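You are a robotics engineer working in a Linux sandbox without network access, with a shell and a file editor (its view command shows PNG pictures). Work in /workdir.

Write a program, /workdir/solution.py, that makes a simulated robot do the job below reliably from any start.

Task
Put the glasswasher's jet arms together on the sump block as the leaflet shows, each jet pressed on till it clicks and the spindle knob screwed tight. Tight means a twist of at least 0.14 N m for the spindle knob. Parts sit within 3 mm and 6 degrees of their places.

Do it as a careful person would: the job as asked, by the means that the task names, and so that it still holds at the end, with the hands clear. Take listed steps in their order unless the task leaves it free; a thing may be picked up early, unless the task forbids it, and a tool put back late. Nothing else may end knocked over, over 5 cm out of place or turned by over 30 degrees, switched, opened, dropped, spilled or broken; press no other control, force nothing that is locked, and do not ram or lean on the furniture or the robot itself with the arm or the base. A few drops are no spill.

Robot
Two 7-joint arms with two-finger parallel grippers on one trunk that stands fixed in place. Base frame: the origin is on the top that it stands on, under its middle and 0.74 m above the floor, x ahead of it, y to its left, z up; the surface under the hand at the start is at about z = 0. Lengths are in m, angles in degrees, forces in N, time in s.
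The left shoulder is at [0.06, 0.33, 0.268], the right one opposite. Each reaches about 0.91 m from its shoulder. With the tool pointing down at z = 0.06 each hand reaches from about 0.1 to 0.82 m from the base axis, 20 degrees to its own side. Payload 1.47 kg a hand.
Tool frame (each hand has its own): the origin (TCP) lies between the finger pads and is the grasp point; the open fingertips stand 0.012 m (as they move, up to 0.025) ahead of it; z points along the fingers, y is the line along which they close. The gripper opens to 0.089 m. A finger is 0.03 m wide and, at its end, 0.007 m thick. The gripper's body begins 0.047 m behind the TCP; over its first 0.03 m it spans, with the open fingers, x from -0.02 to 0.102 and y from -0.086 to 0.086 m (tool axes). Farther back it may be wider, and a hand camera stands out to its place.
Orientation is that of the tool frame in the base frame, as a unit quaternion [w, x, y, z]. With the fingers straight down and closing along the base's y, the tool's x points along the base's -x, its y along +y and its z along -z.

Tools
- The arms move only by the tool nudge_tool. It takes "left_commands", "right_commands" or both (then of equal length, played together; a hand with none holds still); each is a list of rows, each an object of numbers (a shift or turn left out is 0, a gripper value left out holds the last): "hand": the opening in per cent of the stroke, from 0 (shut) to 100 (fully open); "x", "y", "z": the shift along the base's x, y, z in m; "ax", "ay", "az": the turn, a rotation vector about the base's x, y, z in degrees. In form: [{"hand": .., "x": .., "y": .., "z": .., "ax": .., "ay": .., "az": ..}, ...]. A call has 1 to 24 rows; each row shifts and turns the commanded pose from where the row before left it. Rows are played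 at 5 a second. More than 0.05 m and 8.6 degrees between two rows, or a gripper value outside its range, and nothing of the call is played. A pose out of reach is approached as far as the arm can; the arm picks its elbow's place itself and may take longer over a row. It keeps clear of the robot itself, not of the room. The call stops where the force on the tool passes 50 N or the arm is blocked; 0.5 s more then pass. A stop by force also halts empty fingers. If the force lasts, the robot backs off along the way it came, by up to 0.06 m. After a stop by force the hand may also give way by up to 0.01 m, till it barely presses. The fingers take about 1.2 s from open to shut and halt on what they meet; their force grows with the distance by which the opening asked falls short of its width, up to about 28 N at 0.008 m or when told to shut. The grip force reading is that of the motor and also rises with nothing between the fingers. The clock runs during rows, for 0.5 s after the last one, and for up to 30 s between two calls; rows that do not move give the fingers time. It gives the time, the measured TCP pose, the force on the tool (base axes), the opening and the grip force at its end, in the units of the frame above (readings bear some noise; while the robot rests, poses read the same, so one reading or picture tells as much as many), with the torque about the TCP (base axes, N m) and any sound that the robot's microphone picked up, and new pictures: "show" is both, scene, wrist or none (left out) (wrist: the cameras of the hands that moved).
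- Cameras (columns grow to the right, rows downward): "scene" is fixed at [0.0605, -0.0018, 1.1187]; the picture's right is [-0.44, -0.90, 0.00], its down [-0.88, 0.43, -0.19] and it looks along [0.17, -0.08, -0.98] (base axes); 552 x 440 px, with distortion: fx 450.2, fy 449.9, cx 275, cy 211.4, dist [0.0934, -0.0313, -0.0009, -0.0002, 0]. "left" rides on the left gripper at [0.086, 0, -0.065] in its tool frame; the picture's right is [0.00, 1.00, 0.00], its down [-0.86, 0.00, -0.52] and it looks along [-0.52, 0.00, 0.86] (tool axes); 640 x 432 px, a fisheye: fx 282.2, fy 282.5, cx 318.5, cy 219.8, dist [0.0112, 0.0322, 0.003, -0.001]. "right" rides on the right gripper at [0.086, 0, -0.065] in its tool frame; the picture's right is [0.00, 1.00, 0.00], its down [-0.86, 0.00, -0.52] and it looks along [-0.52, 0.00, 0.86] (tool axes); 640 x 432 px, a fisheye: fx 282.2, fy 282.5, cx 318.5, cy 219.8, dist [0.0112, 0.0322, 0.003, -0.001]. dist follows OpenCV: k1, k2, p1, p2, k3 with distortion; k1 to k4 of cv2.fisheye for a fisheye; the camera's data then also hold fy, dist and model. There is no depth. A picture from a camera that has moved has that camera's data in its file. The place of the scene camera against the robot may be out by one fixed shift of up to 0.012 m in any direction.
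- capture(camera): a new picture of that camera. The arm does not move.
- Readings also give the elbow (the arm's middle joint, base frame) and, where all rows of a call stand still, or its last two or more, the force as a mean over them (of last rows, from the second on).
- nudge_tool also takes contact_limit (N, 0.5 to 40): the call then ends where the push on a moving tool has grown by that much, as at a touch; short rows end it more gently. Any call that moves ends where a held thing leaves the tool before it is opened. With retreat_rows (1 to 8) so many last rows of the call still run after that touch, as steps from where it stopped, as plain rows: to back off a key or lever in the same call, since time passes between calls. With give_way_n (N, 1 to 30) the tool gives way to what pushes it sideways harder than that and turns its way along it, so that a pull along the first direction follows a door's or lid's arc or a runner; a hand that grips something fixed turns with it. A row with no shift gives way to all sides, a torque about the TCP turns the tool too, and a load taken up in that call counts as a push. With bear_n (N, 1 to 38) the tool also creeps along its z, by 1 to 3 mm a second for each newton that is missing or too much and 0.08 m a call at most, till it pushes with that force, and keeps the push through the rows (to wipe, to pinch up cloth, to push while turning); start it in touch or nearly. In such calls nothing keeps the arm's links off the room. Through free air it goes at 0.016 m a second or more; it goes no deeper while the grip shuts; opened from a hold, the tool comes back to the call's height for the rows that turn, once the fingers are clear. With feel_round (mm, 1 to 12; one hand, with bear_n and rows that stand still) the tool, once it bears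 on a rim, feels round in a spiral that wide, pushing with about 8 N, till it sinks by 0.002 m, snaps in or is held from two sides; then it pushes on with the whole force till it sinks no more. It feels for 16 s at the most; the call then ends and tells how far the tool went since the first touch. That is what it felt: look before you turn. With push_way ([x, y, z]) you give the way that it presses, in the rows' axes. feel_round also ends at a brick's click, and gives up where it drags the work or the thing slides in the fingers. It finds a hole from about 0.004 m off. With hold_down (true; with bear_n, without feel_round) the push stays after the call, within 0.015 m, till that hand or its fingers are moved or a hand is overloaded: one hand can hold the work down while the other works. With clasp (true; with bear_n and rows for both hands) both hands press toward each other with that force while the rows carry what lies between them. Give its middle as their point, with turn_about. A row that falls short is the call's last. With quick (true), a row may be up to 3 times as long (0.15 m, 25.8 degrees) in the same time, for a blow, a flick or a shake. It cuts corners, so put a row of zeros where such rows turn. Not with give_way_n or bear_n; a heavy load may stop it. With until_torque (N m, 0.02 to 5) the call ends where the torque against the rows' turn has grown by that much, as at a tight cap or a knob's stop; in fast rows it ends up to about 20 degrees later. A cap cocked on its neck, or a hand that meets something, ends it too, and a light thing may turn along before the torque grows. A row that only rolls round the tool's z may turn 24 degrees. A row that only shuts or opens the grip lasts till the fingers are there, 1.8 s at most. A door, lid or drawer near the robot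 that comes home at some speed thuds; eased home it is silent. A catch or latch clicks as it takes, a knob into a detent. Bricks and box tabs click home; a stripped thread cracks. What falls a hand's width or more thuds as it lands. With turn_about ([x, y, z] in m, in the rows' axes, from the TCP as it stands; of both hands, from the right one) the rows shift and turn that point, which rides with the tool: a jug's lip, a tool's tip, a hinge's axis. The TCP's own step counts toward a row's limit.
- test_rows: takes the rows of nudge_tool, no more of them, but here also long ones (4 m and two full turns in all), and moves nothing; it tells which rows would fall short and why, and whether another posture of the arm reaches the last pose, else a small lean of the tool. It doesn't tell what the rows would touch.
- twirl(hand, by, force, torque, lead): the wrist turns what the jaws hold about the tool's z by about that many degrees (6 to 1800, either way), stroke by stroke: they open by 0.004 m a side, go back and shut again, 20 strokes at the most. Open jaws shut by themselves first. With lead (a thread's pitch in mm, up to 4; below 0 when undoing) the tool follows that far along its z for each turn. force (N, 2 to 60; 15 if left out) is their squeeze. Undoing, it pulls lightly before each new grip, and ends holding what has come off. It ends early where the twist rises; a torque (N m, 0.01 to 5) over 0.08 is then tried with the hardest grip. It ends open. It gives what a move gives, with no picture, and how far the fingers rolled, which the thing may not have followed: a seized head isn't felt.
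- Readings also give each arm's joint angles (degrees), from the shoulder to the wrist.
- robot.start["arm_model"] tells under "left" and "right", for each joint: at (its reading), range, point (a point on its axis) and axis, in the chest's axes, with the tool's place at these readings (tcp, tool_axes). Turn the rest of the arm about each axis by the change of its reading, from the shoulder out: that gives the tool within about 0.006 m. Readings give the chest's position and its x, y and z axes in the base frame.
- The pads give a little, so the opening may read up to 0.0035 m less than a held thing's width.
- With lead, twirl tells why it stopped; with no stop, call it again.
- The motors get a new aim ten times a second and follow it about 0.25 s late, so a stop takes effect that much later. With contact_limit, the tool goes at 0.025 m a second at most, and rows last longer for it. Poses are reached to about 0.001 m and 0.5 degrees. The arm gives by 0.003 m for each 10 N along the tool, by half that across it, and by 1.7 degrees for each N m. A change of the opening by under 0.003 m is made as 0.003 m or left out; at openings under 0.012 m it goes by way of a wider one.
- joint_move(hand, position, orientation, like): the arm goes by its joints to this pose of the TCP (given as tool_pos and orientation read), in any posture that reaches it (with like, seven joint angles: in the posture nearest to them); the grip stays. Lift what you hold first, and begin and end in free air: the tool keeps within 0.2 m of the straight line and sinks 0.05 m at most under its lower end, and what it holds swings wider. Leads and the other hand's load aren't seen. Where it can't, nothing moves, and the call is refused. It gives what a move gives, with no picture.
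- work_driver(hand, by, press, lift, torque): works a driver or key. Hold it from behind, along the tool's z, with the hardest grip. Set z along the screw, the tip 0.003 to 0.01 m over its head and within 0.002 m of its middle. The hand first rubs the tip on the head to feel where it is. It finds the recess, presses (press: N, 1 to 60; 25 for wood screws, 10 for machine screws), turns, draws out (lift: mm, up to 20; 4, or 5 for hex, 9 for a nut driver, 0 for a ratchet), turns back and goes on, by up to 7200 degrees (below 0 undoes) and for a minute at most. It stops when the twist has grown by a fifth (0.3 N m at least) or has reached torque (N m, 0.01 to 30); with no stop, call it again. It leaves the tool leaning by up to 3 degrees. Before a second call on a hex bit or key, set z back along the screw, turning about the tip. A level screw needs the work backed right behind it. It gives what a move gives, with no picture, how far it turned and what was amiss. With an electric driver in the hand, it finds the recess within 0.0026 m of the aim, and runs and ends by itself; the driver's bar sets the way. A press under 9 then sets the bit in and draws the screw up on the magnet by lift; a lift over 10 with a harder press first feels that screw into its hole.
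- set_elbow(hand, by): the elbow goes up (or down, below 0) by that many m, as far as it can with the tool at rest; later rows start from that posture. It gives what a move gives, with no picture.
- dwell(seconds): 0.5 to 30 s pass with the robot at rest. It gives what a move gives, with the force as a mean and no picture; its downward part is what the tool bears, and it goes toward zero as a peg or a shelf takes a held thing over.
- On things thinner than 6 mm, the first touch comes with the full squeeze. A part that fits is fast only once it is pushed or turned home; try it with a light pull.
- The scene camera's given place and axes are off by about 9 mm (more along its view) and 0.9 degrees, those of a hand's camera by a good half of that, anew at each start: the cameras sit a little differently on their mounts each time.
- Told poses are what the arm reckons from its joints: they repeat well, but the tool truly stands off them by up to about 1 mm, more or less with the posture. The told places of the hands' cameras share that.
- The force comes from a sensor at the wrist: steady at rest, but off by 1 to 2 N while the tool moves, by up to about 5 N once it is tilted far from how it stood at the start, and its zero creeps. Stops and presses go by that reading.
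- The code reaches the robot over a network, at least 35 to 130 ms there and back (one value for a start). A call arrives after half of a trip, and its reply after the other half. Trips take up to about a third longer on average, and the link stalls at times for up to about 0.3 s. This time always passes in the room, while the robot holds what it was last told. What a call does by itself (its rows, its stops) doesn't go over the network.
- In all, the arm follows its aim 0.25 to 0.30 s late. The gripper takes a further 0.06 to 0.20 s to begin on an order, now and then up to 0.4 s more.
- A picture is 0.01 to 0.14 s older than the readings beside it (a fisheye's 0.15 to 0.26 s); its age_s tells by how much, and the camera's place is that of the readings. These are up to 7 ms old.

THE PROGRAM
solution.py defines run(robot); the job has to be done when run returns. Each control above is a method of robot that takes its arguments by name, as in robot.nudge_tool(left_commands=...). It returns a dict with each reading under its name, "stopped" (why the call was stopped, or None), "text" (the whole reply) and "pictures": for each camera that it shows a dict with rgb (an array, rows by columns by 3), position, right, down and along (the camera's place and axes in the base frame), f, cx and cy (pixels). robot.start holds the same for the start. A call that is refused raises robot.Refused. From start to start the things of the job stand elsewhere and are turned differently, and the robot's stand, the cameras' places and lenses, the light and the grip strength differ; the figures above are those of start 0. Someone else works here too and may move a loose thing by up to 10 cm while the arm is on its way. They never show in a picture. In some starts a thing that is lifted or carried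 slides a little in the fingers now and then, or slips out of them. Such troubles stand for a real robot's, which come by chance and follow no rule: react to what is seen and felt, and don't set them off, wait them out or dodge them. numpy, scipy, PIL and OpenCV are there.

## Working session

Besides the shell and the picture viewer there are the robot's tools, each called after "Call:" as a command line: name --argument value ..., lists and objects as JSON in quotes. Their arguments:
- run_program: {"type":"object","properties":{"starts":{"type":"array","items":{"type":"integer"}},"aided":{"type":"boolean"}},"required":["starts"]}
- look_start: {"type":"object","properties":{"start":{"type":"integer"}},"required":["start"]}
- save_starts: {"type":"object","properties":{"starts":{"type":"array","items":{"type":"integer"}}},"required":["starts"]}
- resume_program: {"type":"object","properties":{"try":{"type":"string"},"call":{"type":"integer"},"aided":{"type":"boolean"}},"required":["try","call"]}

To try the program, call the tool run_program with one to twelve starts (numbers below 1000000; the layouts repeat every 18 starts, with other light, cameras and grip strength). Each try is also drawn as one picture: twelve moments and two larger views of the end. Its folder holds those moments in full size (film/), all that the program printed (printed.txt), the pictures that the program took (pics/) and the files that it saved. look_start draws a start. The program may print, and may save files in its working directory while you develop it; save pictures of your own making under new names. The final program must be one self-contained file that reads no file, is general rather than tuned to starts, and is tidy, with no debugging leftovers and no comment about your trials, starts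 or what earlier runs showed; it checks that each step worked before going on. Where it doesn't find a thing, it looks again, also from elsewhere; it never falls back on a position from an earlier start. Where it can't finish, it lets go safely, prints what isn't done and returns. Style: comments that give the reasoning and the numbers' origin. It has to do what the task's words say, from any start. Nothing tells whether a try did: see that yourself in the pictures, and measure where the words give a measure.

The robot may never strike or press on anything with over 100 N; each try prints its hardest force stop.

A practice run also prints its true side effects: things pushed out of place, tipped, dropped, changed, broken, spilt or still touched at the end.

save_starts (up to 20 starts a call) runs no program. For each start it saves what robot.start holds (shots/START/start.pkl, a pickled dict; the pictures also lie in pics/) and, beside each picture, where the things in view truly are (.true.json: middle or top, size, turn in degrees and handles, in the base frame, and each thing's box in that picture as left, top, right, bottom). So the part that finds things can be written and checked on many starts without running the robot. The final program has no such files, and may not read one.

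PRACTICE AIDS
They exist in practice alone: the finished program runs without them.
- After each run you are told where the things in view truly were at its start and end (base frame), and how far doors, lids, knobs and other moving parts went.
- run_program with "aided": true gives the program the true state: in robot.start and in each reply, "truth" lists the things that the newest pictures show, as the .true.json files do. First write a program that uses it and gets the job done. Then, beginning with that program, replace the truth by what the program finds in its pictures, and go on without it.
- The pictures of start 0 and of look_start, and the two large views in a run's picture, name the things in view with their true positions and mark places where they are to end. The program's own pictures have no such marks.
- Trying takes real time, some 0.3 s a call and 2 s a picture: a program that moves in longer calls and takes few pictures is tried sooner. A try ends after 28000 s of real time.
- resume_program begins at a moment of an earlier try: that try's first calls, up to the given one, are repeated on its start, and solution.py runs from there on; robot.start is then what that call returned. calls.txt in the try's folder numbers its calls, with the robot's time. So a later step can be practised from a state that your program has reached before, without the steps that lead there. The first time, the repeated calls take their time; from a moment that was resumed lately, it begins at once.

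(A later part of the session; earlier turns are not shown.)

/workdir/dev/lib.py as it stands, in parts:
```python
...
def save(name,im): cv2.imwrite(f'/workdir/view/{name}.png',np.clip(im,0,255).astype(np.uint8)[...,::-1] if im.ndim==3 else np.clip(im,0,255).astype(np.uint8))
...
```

View /workdir/dev/ends062.png

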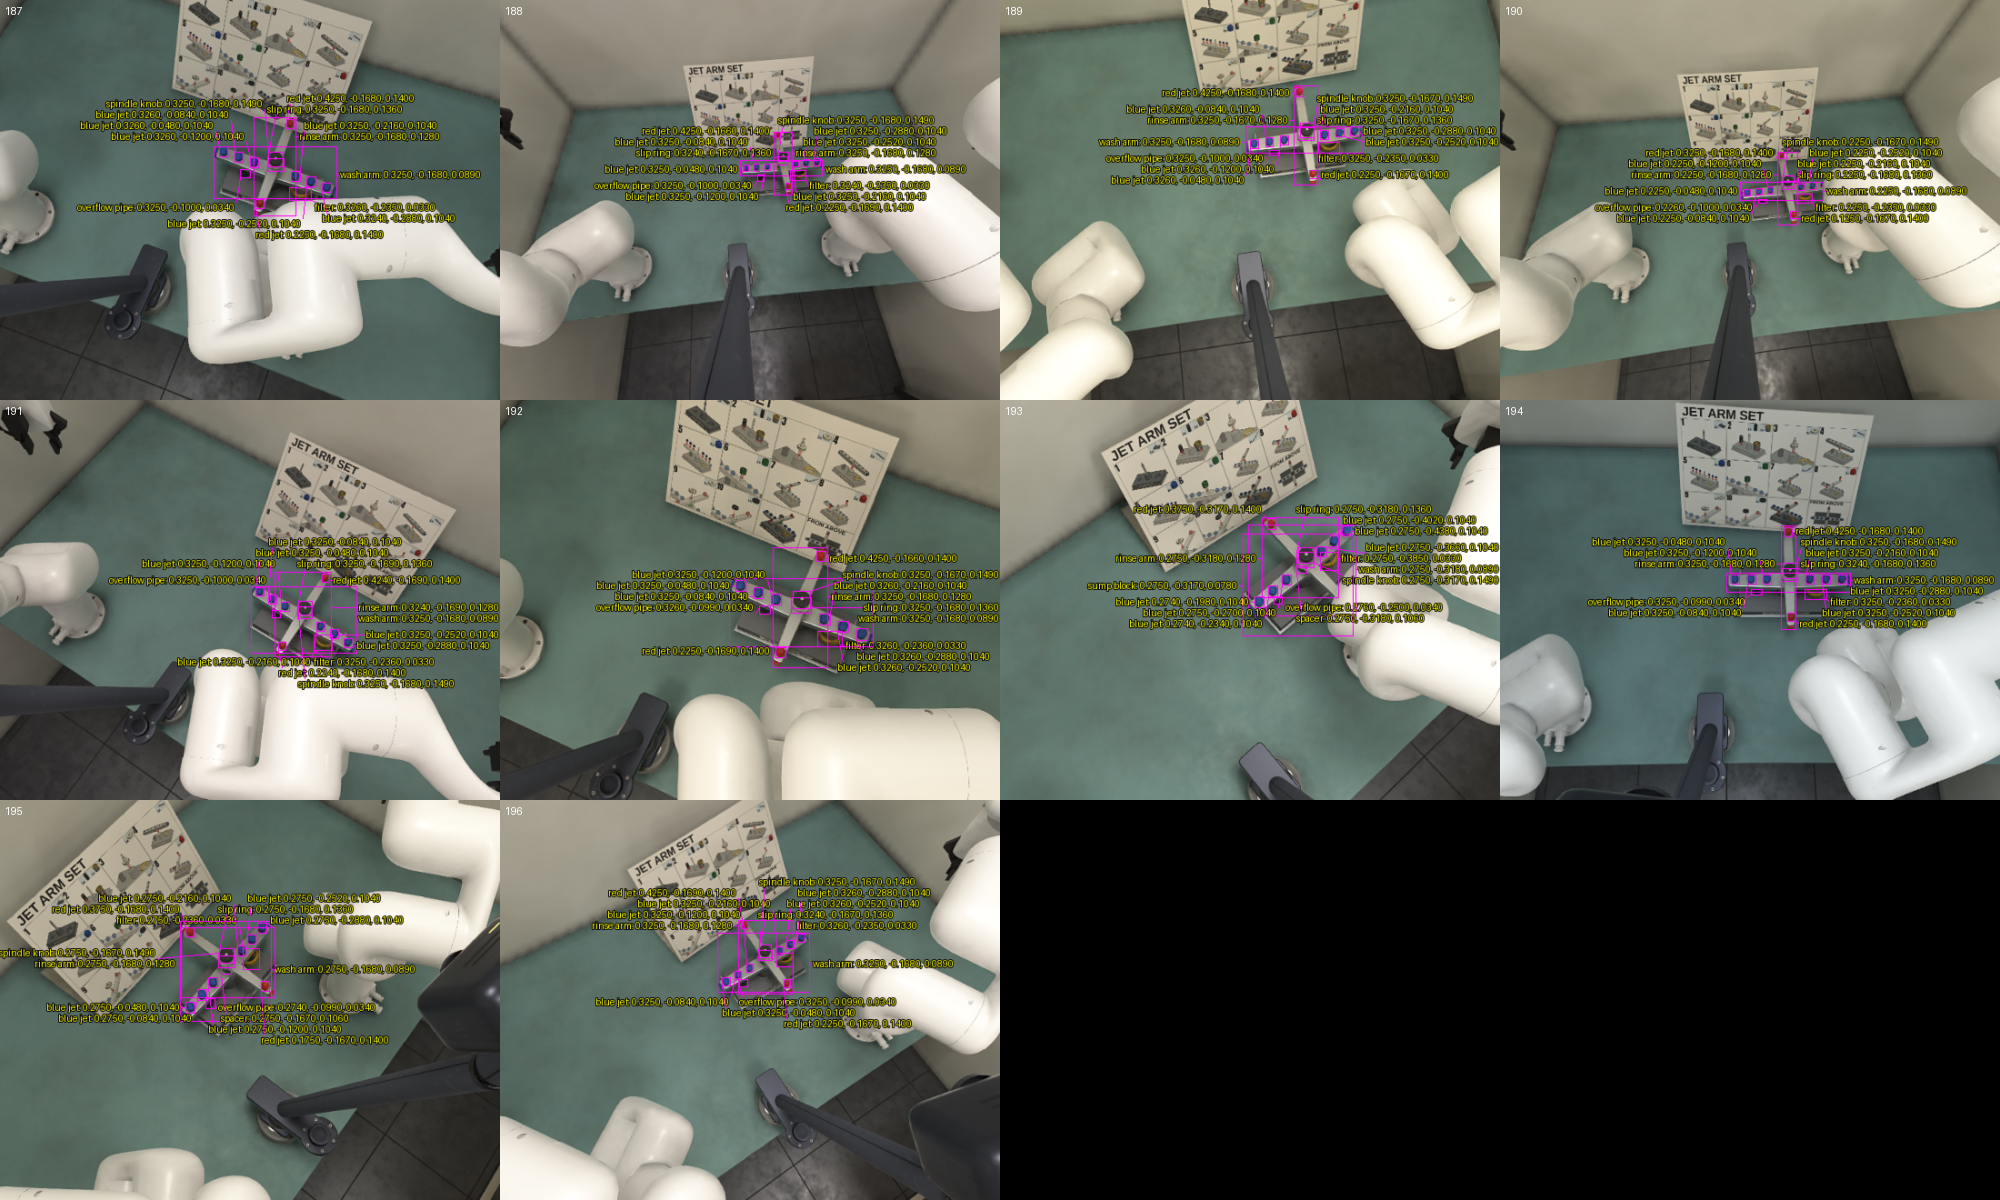

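```bash
cd /workdir; sed -n 1172,1205p solution.py; echo ...; sed -n 2055,2286p solution.py
```

```text
            aim = start - push * UP
            if ("snap" in self.heard or self.force[2] - idle > force or top - self.pos[2] > depth + 0.005
                    or not self.try_move(aim - drift * (self.pos[2] - aim[2] - 0.001))):
                break
        # The arm is wound up like a spring, and would jump down if the fingers opened now.
        bottom = self.pos[2]
        self.try_move(vec(start[:2], bottom + 0.002))
        return "snap" in self.heard, top - bottom

    def twirl(self, kind, torque, lead):
        """Screws on the part between the fingers for a minute; tells whether it got that tight."""
        reply = self.note(self.robot.twirl(hand=self.side, by=1800, force=20, torque=torque, lead=lead))
        self.aim = self.pos, self.rot
        # The fingers end a little wider than what they have turned.
        if self.width < 2 * kind.radius:
            raise Trouble(f"the {kind.name} is not between the fingers")
        return "torque asked" in str(reply["stopped"])

    def set_opening(self, width):
        self.play([{"hand": float(np.clip(100 * width / STROKE, 0, 100))}])

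    def swing(self, joints):
        """Goes to a posture by the joints; tells whether it got there."""
        pos, rot = self.arm.forward(joints)[:2]
        x, y, z, w = Rotation.from_matrix(rot).as_quat().tolist()
        try:
            stopped = self.note(self.robot.joint_move(
                hand=self.side, position=pos.tolist(), orientation=[w, x, y, z],
                like=np.degrees(joints).tolist()))["stopped"]
        except self.robot.Refused:
            return False
        self.aim = (self.pos, self.rot) if stopped else (pos, rot)
        self.check_grip()
        return not stopped
...
        self.bring_near(hand, step, vec(scene.block.pos[:2], step.entry + 0.02),
                        [(0.02, 0)] * (not is_arm) + [(0.02, 0.035), (0.02, -0.035)])
        block, worth = self.measure_block(self.check_load(hand, hand.look()), spindle_edges, 0.004)
        if worth < 0.4:
            raise Trouble("the spindle is not where it was")
        scene.block, yaw = block, hand.held().yaw
        if is_arm:
            yaw += wrap(scene.seat(step).yaw - yaw, 180)
        self.bring(hand, step, vec(block.pos[:2], step.entry + 0.005), yaw)
        self.sink(hand, step.release)
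        # The part has half a millimetre of play, so it tells the spindle's place better than a look.
        scene.block.pos = hand.held().pos * (1, 1, 0)

    def tighten(self, step):
        """Screws the knob down from the start of its thread."""
        scene = self.scene
        way = self.go_over(scene.ways_to_twirl(step))
        if not way:
            raise Trouble("no hand reaches the spindle knob")
        hand, halfway = way.hand, (step.level + step.release) / 2
        hand.move(way.back(0.06), way.rot)
        if fit_thing([hand.look()], standing(KNOB, vec(scene.block.pos[:2], halfway)),
                     (0.001, 0.001, 0.003, 0, 0, 0), ((2, 0.007, 0.001),))[1] < 0.35:
            scene.done.remove(step)
            raise Trouble("the spindle knob is not on the spindle")
        hand.move(way.back(0.02))
        for _ in range(6):
            # From 4 mm lower the pads hold the knob however far down it is, and in one call they
            # do not follow it down as far as the slip ring.
            hand.straddle(way.pos - 0.004 * UP, hand.aim[1], KNOB)
            # The job asks for 0.14 N m, and the wrist's reading is good to about 0.04. The thread
            # is M8, with 1.25 mm a turn, and takes about six turns.
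            if hand.twirl(KNOB, torque=0.24, lead=1.25):
                break
        else:
            raise Trouble("the spindle knob does not get tight")
        # A jammed thread feels tight as well, so a touch on its top has to show that it is down.
        hand.move(way.back(0.022))
        hand.set_opening(0)
        hand.lower(0.02, 3, step=0.002)
        if hand.pos[2] - tip_lead(0) - KNOB.height > halfway:
            raise Trouble("the spindle knob has jammed on its thread")
        self.rise(hand)

    def find_nipple(self, hand, step):
        """Looks at the nipple from close by; gives the place where the jet's foot belongs."""
        scene = self.scene
        # Held over its neighbours and a little ahead, the jet hides nothing of the nipple.
        self.bring_near(hand, step, scene.seat(step).pos + 0.024 * UP, [(0.012, 0)])
        view = self.check_load(hand, hand.look())
        arm = align_by_nipple(view, self.measure_arm(step.arm, view, 3), step.x)
        near, worth = fit_thing([view.past(view.screens + scene.fitted(step.arm) + [scene.spindle()])], arm,
                                (0.0005, 0.001, 0, 0, 0, 0), axes=arm.rot,
                                edges=lambda thing, view: nipple_edges(thing, step.x, view))
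        return (near if worth > 0.35 else arm).carry(vec(step.x, 0, arm.kind.height))

    def has_tipped(self, hand):
        """Whether a push has turned the load between the pads. Its tilt is seen to about 2 degrees."""
        held = hand.held()
        seen = fit_thing([hand.look()], held, (0.002, 0.0004, 0, 0, 8, 0), ((0, 0.004, 0.001), (4, 20, 4)),
                         turn("z", yaw_of(hand.rot)))[0]
        if seen.rot[:, 2] @ held.rot[:, 2] > math.cos(math.radians(8)):
            return False
        hand.hold(seen)
        return True

    def press_on(self, hand, step):
        """Puts a jet over its nipple and presses as hard as the grip bears."""
        view = self.check_load(hand, hand.look())
        self.check_block(view)
        self.measure_arm(step.arm, view, 15)
        # Across the arm a picture is exact; along it, it may miss by as much as the socket allows.
        for along in (0, 0.0015, -0.0015):
            foot = self.find_nipple(hand, step) + along * self.scene.seat(step).rot[:, 0]
            self.bring(hand, step, foot + 0.020 * UP)
            self.bring(hand, step, foot + 0.009 * UP)
            depth = hand.held().pos[2] - step.release
            # At about 24 N the jet would slide between the pads.
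            snapped, sunk = hand.press_home(depth + 0.002, 16)
            if snapped:
                self.scene.clicked.append(step)
                return
            # Over the nipple it ends within 2 mm of its seat and on top of it 5 mm or more, unless
            # it has tipped off the nipple's rim.
            tipped = self.has_tipped(hand)
            if abs(depth - sunk) < 0.003 and not tipped:
                return
            hand.move(vec(hand.aim[0][:2], hand.aim[0][2] + sunk + 0.011))
            if tipped:
                raise Trouble(f"the {step.kind.name} has tipped in the fingers")
        raise Trouble(f"the {step.kind.name} does not go over its nipple")

    def tamp(self, step):
        """Presses a jet that sits on its nipple home with the shut fingertips."""
        scene = self.scene
        way = self.go_over(scene.ways_to_tamp(step))
        if not way:
            raise Trouble(f"no hand reaches the {step.kind.name}")
        hand, planned = way.hand, scene.seat(step)
        self.measure_arm(step.arm, hand.look(), 15)
        over = way.pos + (step.level - step.release + 0.008) * UP
        for _ in range(3):
            hand.move(over + 0.02 * UP + scene.seat(step).pos - planned.pos, way.rot)
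            view = hand.look()
            jet, worth = fit_thing([view], scene.seat(step), (0.002, 0.002, 0.001, 0, 0, 0),
                                   ((0, 0.004, 0.001), (1, 0.004, 0.001)))
            # A bare nipple and the arm's end have much the same edges as a jet, but not its colour.
            if worth < 0.35 or not has_colour(view, jet):
                scene.done.remove(step)
                raise Trouble(f"the {step.kind.name} has come off its nipple")
            hand.set_opening(0)
            hand.move(over + (jet.pos - planned.pos) * (1, 1, 0))
            # Clicks take up to about 30 N, and at 45 N the robot counts its arm as blocked.
            if hand.press_home(step.level - step.release + 0.010, 38)[0]:
                scene.clicked.append(step)
                return self.rise(hand)
            hand.move(hand.aim[0] + 0.025 * UP)
            hand.set_opening(way.opening)
        raise Trouble(f"the {step.kind.name} does not click")

    def clear_ahead(self, step):
        """Before an arm goes on, moves the parts that it would hang over."""
        for part in self.scene.in_the_way(step) if isinstance(step.kind, JetArm) else ():
            holds = self.scene.holds_for([later for later in STEPS if later.kind is part.kind][-1])
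            for _ in range(3):
                if holds and part in self.scene.loose:
                    self.follow(self.scene.plans_to_shift(part), holds)

    def put_on(self, hand, step):
        way = self.go_over(self.scene.ways_to_seat(step, hand, hand.load))
        if not way:
            raise HeldUp(f"the {step.kind.name} cannot be brought to its seat")
        if step.arm:
            self.press_on(hand, step)
        elif step.kind in WELLS:
            self.put_in_well(hand, step)
        else:
            self.slip_on_spindle(hand, step)

    def place(self, step):
        scene = self.scene
        self.clear_ahead(step)
        hand = self.fetch(step)
        try:
            self.put_on(hand, step)
        except HeldUp:
            scene.barred.add((step, hand, hand.lean))
            raise
        self.let_go(hand)
        hand.try_move(hand.aim[0] + 0.06 * way_out(hand.rot))
        # What counts for a jet is its click, and the knob is looked at when it is tightened.
        seated = step.arm or step.kind is KNOB or self.shows_seated(hand.look(), step)
        self.rise(hand)
        if not (seated or self.shows_seated(hand.look(), step)):
            raise Trouble(f"the {step.kind.name} has not stayed on its seat")
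        scene.done.append(step)

    def fit(self, step):
        if step not in self.scene.done:
            self.place(step)
        if step.kind is KNOB:
            self.tighten(step)
        elif step.arm and step not in self.scene.clicked:
            self.tamp(step)

    def square(self, step):
        """Turns a mounted arm back to its place by closing the fingers on one end."""
        scene = self.scene
        # The outermost jets are 3 mm off their places once the arm is 1.4 degrees off its own.
        for allowed in (0.5, 0.7, 0.9, 1.1, 1.3):
            way = self.go_over(scene.ways_to_straddle(step))
            if not way:
                raise Trouble(f"no hand reaches the {step.kind.name}")
            hand = way.hand
            view = hand.look()
            self.check_block(view)
            off = wrap(self.measure_arm(step, view, 15).yaw - scene.block.yaw - step.yaw, 180)
            if abs(off) < allowed:
                return
            hand.move(way.back(0.04), way.rot)
            arm = self.measure_arm(step, hand.look(), 3)
            arm.rot = turn("z", -off) @ arm.rot
            pos = way.pos - arm.local(way.pos)[1] * arm.rot[:, 1]
            hand.move(pos + 0.035 * UP)
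            if hand.try_move(pos, contact_limit=4):
                hand.set_opening(0)
                hand.set_opening(way.opening)
                scene.turned[step] -= off
            self.rise(hand)
        raise Trouble(f"the {step.kind.name} does not stay in its place")

    # -- the whole

    def free_hands(self):
        for hand in self.hands:
            self.rise(hand)
            if hand.load:
                self.set_down(hand, hand.lean, [])

    def insist(self, action, step):
        """Tries a step again after trouble, each time with empty hands and a fresh look round."""
        for attempt in range(ATTEMPTS):
            try:
                if attempt or not self.scene.block:
                    self.free_hands()
                    self.survey()
                action(step)
                return True
            except (Trouble, self.robot.Refused) as trouble:
                print(f"Trouble: {trouble}.")
        return False

    def retire(self):
        """Leaves both hands empty and folded away."""
        try:
            self.free_hands()
        except Trouble as trouble:
            print(f"Trouble: {trouble}.")
        for hand in self.hands if self.scene.block else ():
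            self.swing(hand, self.scene.parked[hand], self.scene.obstacles(hand))

    def carry_out(self):
        tasks = [(self.fit, step) for step in STEPS] + [(self.square, WASH), (self.square, RINSE)]
        while tasks and self.insist(*tasks[0]):
            del tasks[0]
        self.retire()
        left = ", ".join(f"{action.__name__} the {step.kind.name}" for action, step in tasks)
        print(f"Not done: {left}." if tasks else "The jet arms are put together.")


def run(robot):
    Job(robot).carry_out()
```

```bash
cd /workdir; for s in 187 188 189 190 191 192 193 194 195 196; do echo -n "$s: "; grep twirl runs/062_start$s/calls.txt | tr '\n' ';'; echo; done; ls runs/062_start189/pics | grep -v json | tr '\n' ' ' | head -c 3000; echo; ls runs/062_start196/pics | grep -v json | tr '\n' ' ' | head -c 3500
```

```text
187: 661 820.4 s twirl;663 884.3 s twirl;665 910.2 s twirl;
188: 732 893.6 s twirl;734 956.1 s twirl;736 982.5 s twirl;
189: 727 931.6 s twirl;729 995.1 s twirl;731 1021.1 s twirl;
190: 820 1111.8 s twirl;822 1172.6 s twirl;824 1233.4 s twirl;826 1294.2 s twirl;
191: 733 931.4 s twirl;735 994.2 s twirl;737 1020.2 s twirl;
192: 659 870.5 s twirl;661 933.7 s twirl;663 960.0 s twirl;
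193: 916 1217.2 s twirl;918 1282.3 s twirl;920 1317.4 s twirl;
194: 613 735.2 s twirl;615 798.3 s twirl;617 824.3 s twirl;
195: 750 972.5 s twirl;752 1035.6 s twirl;754 1061.6 s twirl;
196: 870 1160.9 s twirl;872 1224.8 s twirl;874 1250.7 s twirl;
000_left.png 000_right.png 000_scene.png 006_left.png 011_left.png 016_left.png 021_left.png 025_left.png 031_right.png 036_right.png 041_right.png 045_right.png 054_right.png 065_right.png 068_right.png 075_right.png 083_right.png 094_right.png 097_right.png 104_right.png 113_right.png 125_right.png 132_right.png 142_left.png 155_left.png 161_left.png 173_right.png 183_right.png 187_right.png 206_right.png 216_right.png 220_right.png 238_right.png 248_right.png 252_right.png 265_right.png 273_right.png 276_right.png 298_left.png 307_left.png 312_left.png 323_left.png 332_left.png 335_left.png 356_right.png 365_right.png 370_right.png 381_right.png 389_right.png 392_right.png 414_left.png 423_left.png 427_left.png 449_right.png 461_right.png 467_right.png 476_left.png 488_left.png 511_left.png 515_left.png 519_left.png 523_left.png 527_left.png 534_right.png 538_right.png 542_right.png 546_right.png 553_right.png 567_left.png 571_left.png 575_left.png 579_left.png 583_left.png 590_right.png 594_right.png 598_right.png 602_right.png 610_right.png 621_right.png 628_right.png 636_right.png 645_right.png 649_right.png 668_right.png 679_right.png 683_right.png 695_right.png 703_right.png 706_right.png 728_left.png 739_left.png 745_left.png 754_right.png 765_right.png 776_right.png 796_left.png 799_left.png 810_left.png 818_right.png 821_right.png 830_right.png 833_right.png 842_right.png 
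000_left.png 000_right.png 000_scene.png 006_left.png 011_left.png 016_left.png 021_left.png 025_left.png 031_right.png 036_right.png 041_right.png 045_right.png 055_left.png 066_left.png 070_left.png 077_left.png 085_left.png 096_left.png 100_left.png 106_left.png 119_right.png 131_right.png 138_right.png 149_left.png 161_left.png 168_left.png 179_right.png 189_right.png 193_right.png 214_right.png 223_right.png 228_right.png 247_right.png 260_left.png 264_left.png 269_left.png 273_left.png 277_left.png 284_right.png 288_right.png 292_right.png 297_right.png 303_right.png 313_right.png 317_right.png 329_right.png 338_right.png 341_right.png 361_left.png 372_left.png 376_left.png 380_left.png 384_left.png 388_left.png 395_right.png 399_right.png 403_right.png 407_right.png 415_right.png 424_right.png 428_right.png 449_left.png 457_left.png 478_right.png 487_right.png 491_right.png 513_left.png 524_right.png 546_left.png 564_left.png 583_left.png 592_left.png 596_left.png 617_right.png 628_right.png 636_right.png 643_right.png 654_right.png 669_left.png 673_left.png 677_left.png 681_left.png 685_left.png 691_right.png 696_right.png 700_right.png 704_right.png 709_left.png 713_left.png 717_left.png 721_left.png 728_right.png 732_right.png 737_right.png 741_right.png 759_left.png 771_left.png 777_left.png 786_right.png 796_right.png 800_right.png 818_right.png 828_right.png 832_right.png 845_right.png 853_right.png 856_right.png 876_left.png 887_left.png 895_left.png 903_right.png 914_right.png 924_right.png 944_left.png 947_left.png 957_left.png 966_right.png 969_right.png 978_right.png 981_right.png 990_right.png 
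```

```bash
cd /workdir; cat > solution.py <<'E'
def run(robot):
    r = robot.start
    print("STOPPED:", r["stopped"])
    print(r["text"][:900])
E
python - <<'E'
from PIL import Image, ImageDraw
def sheet(run,names,out):
    W=Image.new('RGB',(640*3,432*((len(names)+2)//3)))
    for i,n in enumerate(names):
        im=Image.open(f'/workdir/runs/{run}/pics/{n}.png').convert('RGB')
        ImageDraw.Draw(im).text((5,5),n,fill=(255,255,0))
        W.paste(im,((i%3)*640,(i//3)*432))
    W.save(out)
sheet('062_start189',['476_left','488_left','511_left','553_right','567_left','610_right'],'/workdir/dev/s189.png')
sheet('062_start196',['247_right','260_left','303_right','361_left','372_left','415_right'],'/workdir/dev/s196.png')
E
```

```text
(no output)
```

Call:
resume_program --try "062_start190" --call 826

```text
start 190: the program ran to its end; ended at 1294 s after 0 calls; force stops 0; side effects: none; picture: runs/063_start190/film.png
truly, at the start (base frame, m): filter middle [0.246, -0.439, 0.025], turned -92.0 degrees; overflow pipe middle [0.387, -0.375, 0.026], turned -2.0 degrees; slip ring middle [0.132, 0.019, 0.005], turned -93.0 degrees; slip ring middle [0.11, 0.222, 0.005], turned 21.0 degrees; wash arm middle [0.414, 0.336, 0.014], turned -86.0 degrees; spacer middle [0.18, -0.561, 0.011], turned -82.0 degrees; rinse arm middle [0.226, 0.294, 0.011], turned -92.0 degrees; blue jet middle [0.32, 0.031, 0.009], turned 112.0 degrees; blue jet middle [0.346, 0.155, 0.009], turned -26.0 degrees; blue jet middle [0.327, -0.242, 0.009], turned -24.0 degrees; blue jet middle [0.22, 0.021, 0.009], turned 86.0 degrees; blue jet middle [0.061, -0.167, 0.009], turned 66.0 degrees; blue jet middle [0.352, -0.062, 0.009], turned 5.0 degrees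; red jet middle [0.115, -0.125, 0.009], turned -140.0 degrees; red jet middle [0.233, -0.516, 0.009], turned 107.0 degrees; spindle knob middle [0.169, -0.444, 0.008], turned 127.0 degrees
truly, at the end (base frame, m): filter middle [0.225, -0.235, 0.033], turned -101.0 degrees; overflow pipe middle [0.226, -0.1, 0.034], turned -51.0 degrees; slip ring middle [0.225, -0.167, 0.071], turned -87.0 degrees; slip ring middle [0.225, -0.168, 0.136], turned -43.0 degrees; wash arm middle [0.225, -0.168, 0.089], turned -92.0 degrees; spacer middle [0.225, -0.168, 0.106], turned 18.0 degrees; rinse arm middle [0.225, -0.167, 0.128], turned -177.0 degrees; blue jet middle [0.223, -0.216, 0.104], turned 150.0 degrees; blue jet middle [0.229, -0.084, 0.104], turned 72.0 degrees; blue jet middle [0.23, -0.048, 0.104], turned 44.0 degrees; blue jet middle [0.22, -0.288, 0.104], turned 76.0 degrees; blue jet middle [0.227, -0.12, 0.104], turned 104.0 degrees; blue jet middle [0.222, -0.252, 0.104], turned 33.0 degrees; red jet middle [0.325, -0.161, 0.14], turned 68.0 degrees; red jet middle [0.125, -0.173, 0.14], turned 160.0 degrees; spindle knob middle [0.225, -0.167, 0.149], turned -144.0 degrees
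STOPPED: the twist at the wrist rose to the torque asked for
time_s: 1294.2
left_tool_pos: [0.2247, -0.1673, 0.1711]
left_orientation: [0.005, 0.905, 0.425, 0.003]
left_contact_force: [-0.6, -0.3, -0.2]
left_mean force: [-0.66, -0.3, -0.35]
left_torque: [0.05, -0.09, 0.0]
left_width: 0.0423
left_grasp_force: 0.0
left_joint angles: [55.0, 13.7, 18.2, 110.4, -5.6, 56.2, 126.1]
left_elbow: [0.1139, 0.224, 0.5411]
right_tool_pos: [0.1742, -0.5751, 0.3299]
right_orientation: [0.0, 0.844, -0.537, -0.001]
right_contact_force: [0.1, 0.0, -1.3]
right_mean force: [0.09, 0.01, -1.42]
right_torque: [0.01, 0.03, 0.02]
right_width: 0.0399
right_grasp_force: 0.1
right_joint angles: [-65.6, -40.9, 0.4, 135.0, 0.2, 86.0, -0.3]
right_elbow: [-0.003, -0.1909, 0.5239]
chest position: [-0.0001, -0.0002, 0.2678]
chest axes: [[1.0, 0.0, 0.0], [0.0, 1.0, 0.0], [0.0, 0.0, 1.0]]
head pan, tilt: [-7.4, 64.6]
fingers rolled: 385.0
strokes: 7
stopped: the twist at the wrist r
```

```bash
cd /workdir; cp solution.py dev/peek_text.py; cp dev/final_v2.py solution.py
```

```text
(no output)
```

View /workdir/dev/s189.png

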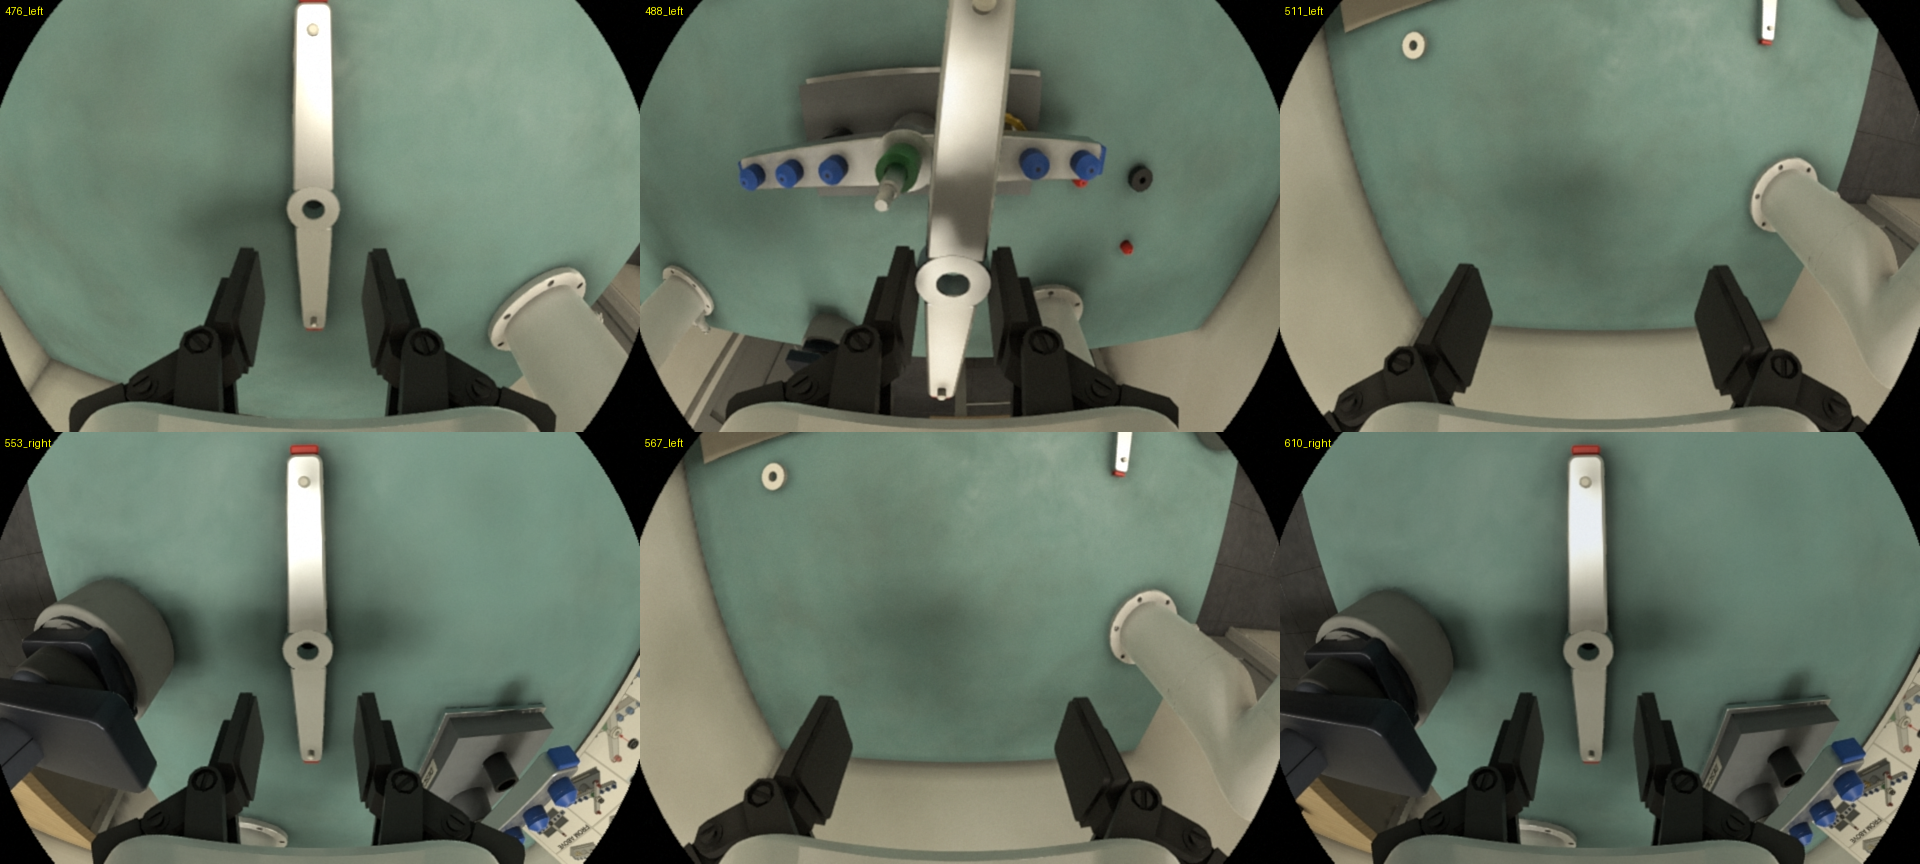

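View /workdir/dev/s196.png

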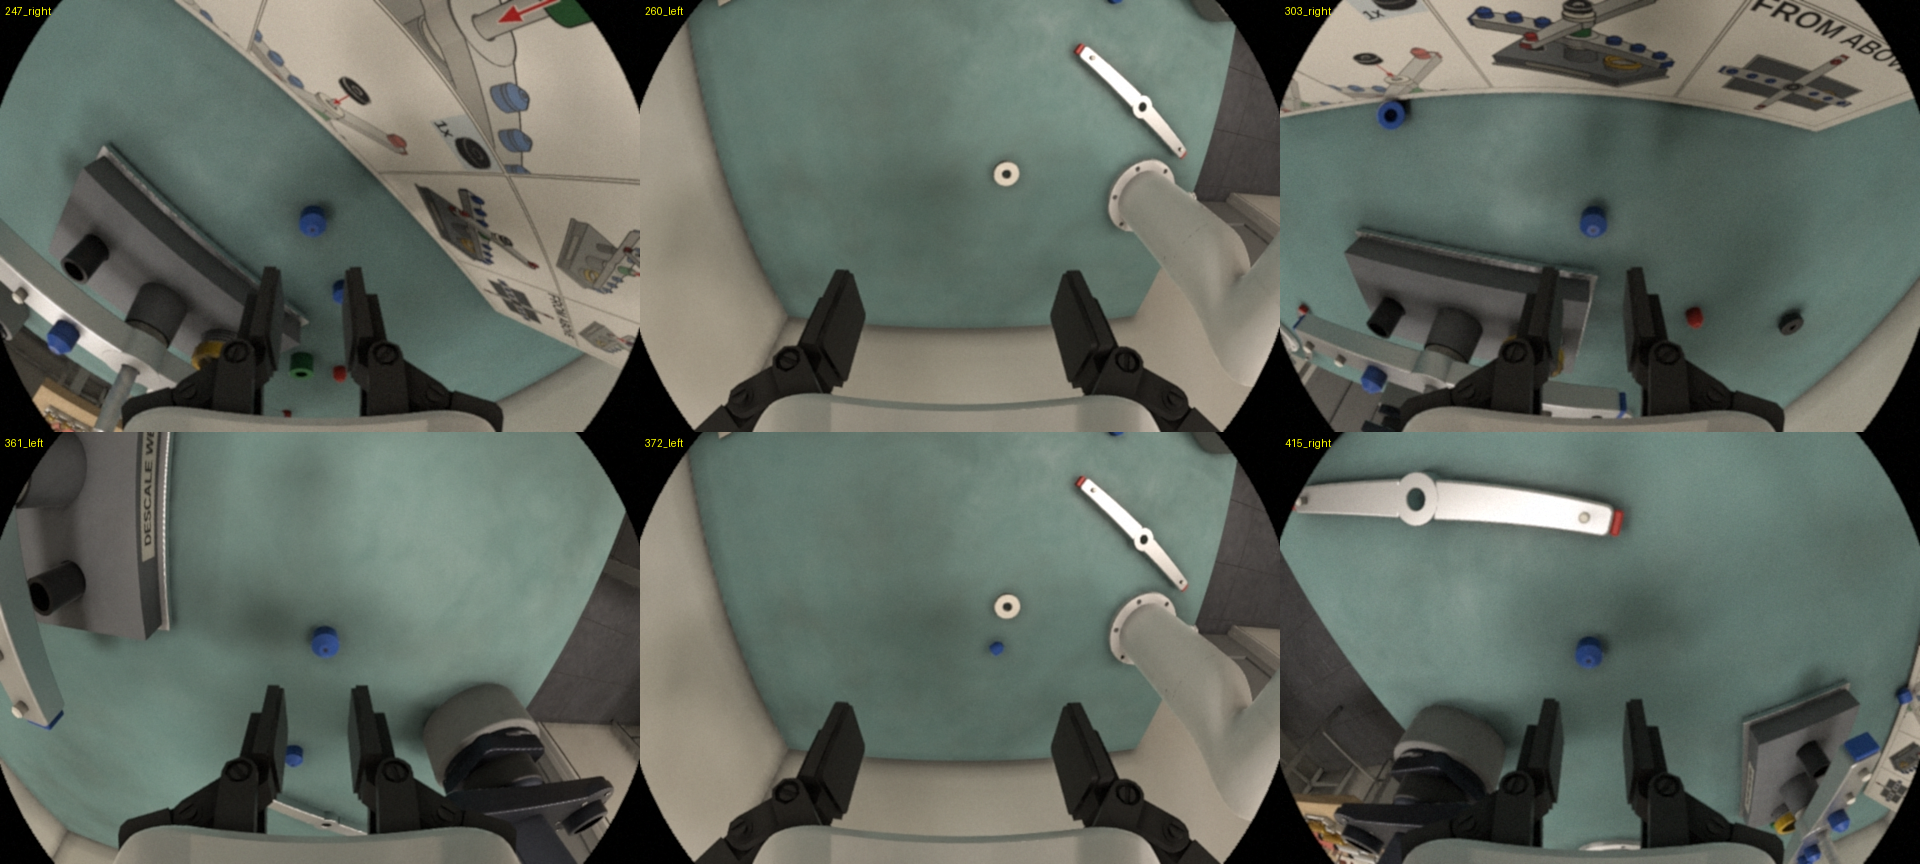

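```bash
cd /workdir; cmp solution.py dev/final_v2.py && cmp solution.py runs/062_start189/solution.py && echo "same file as batch 062"
```

```text
same file as batch 062
```

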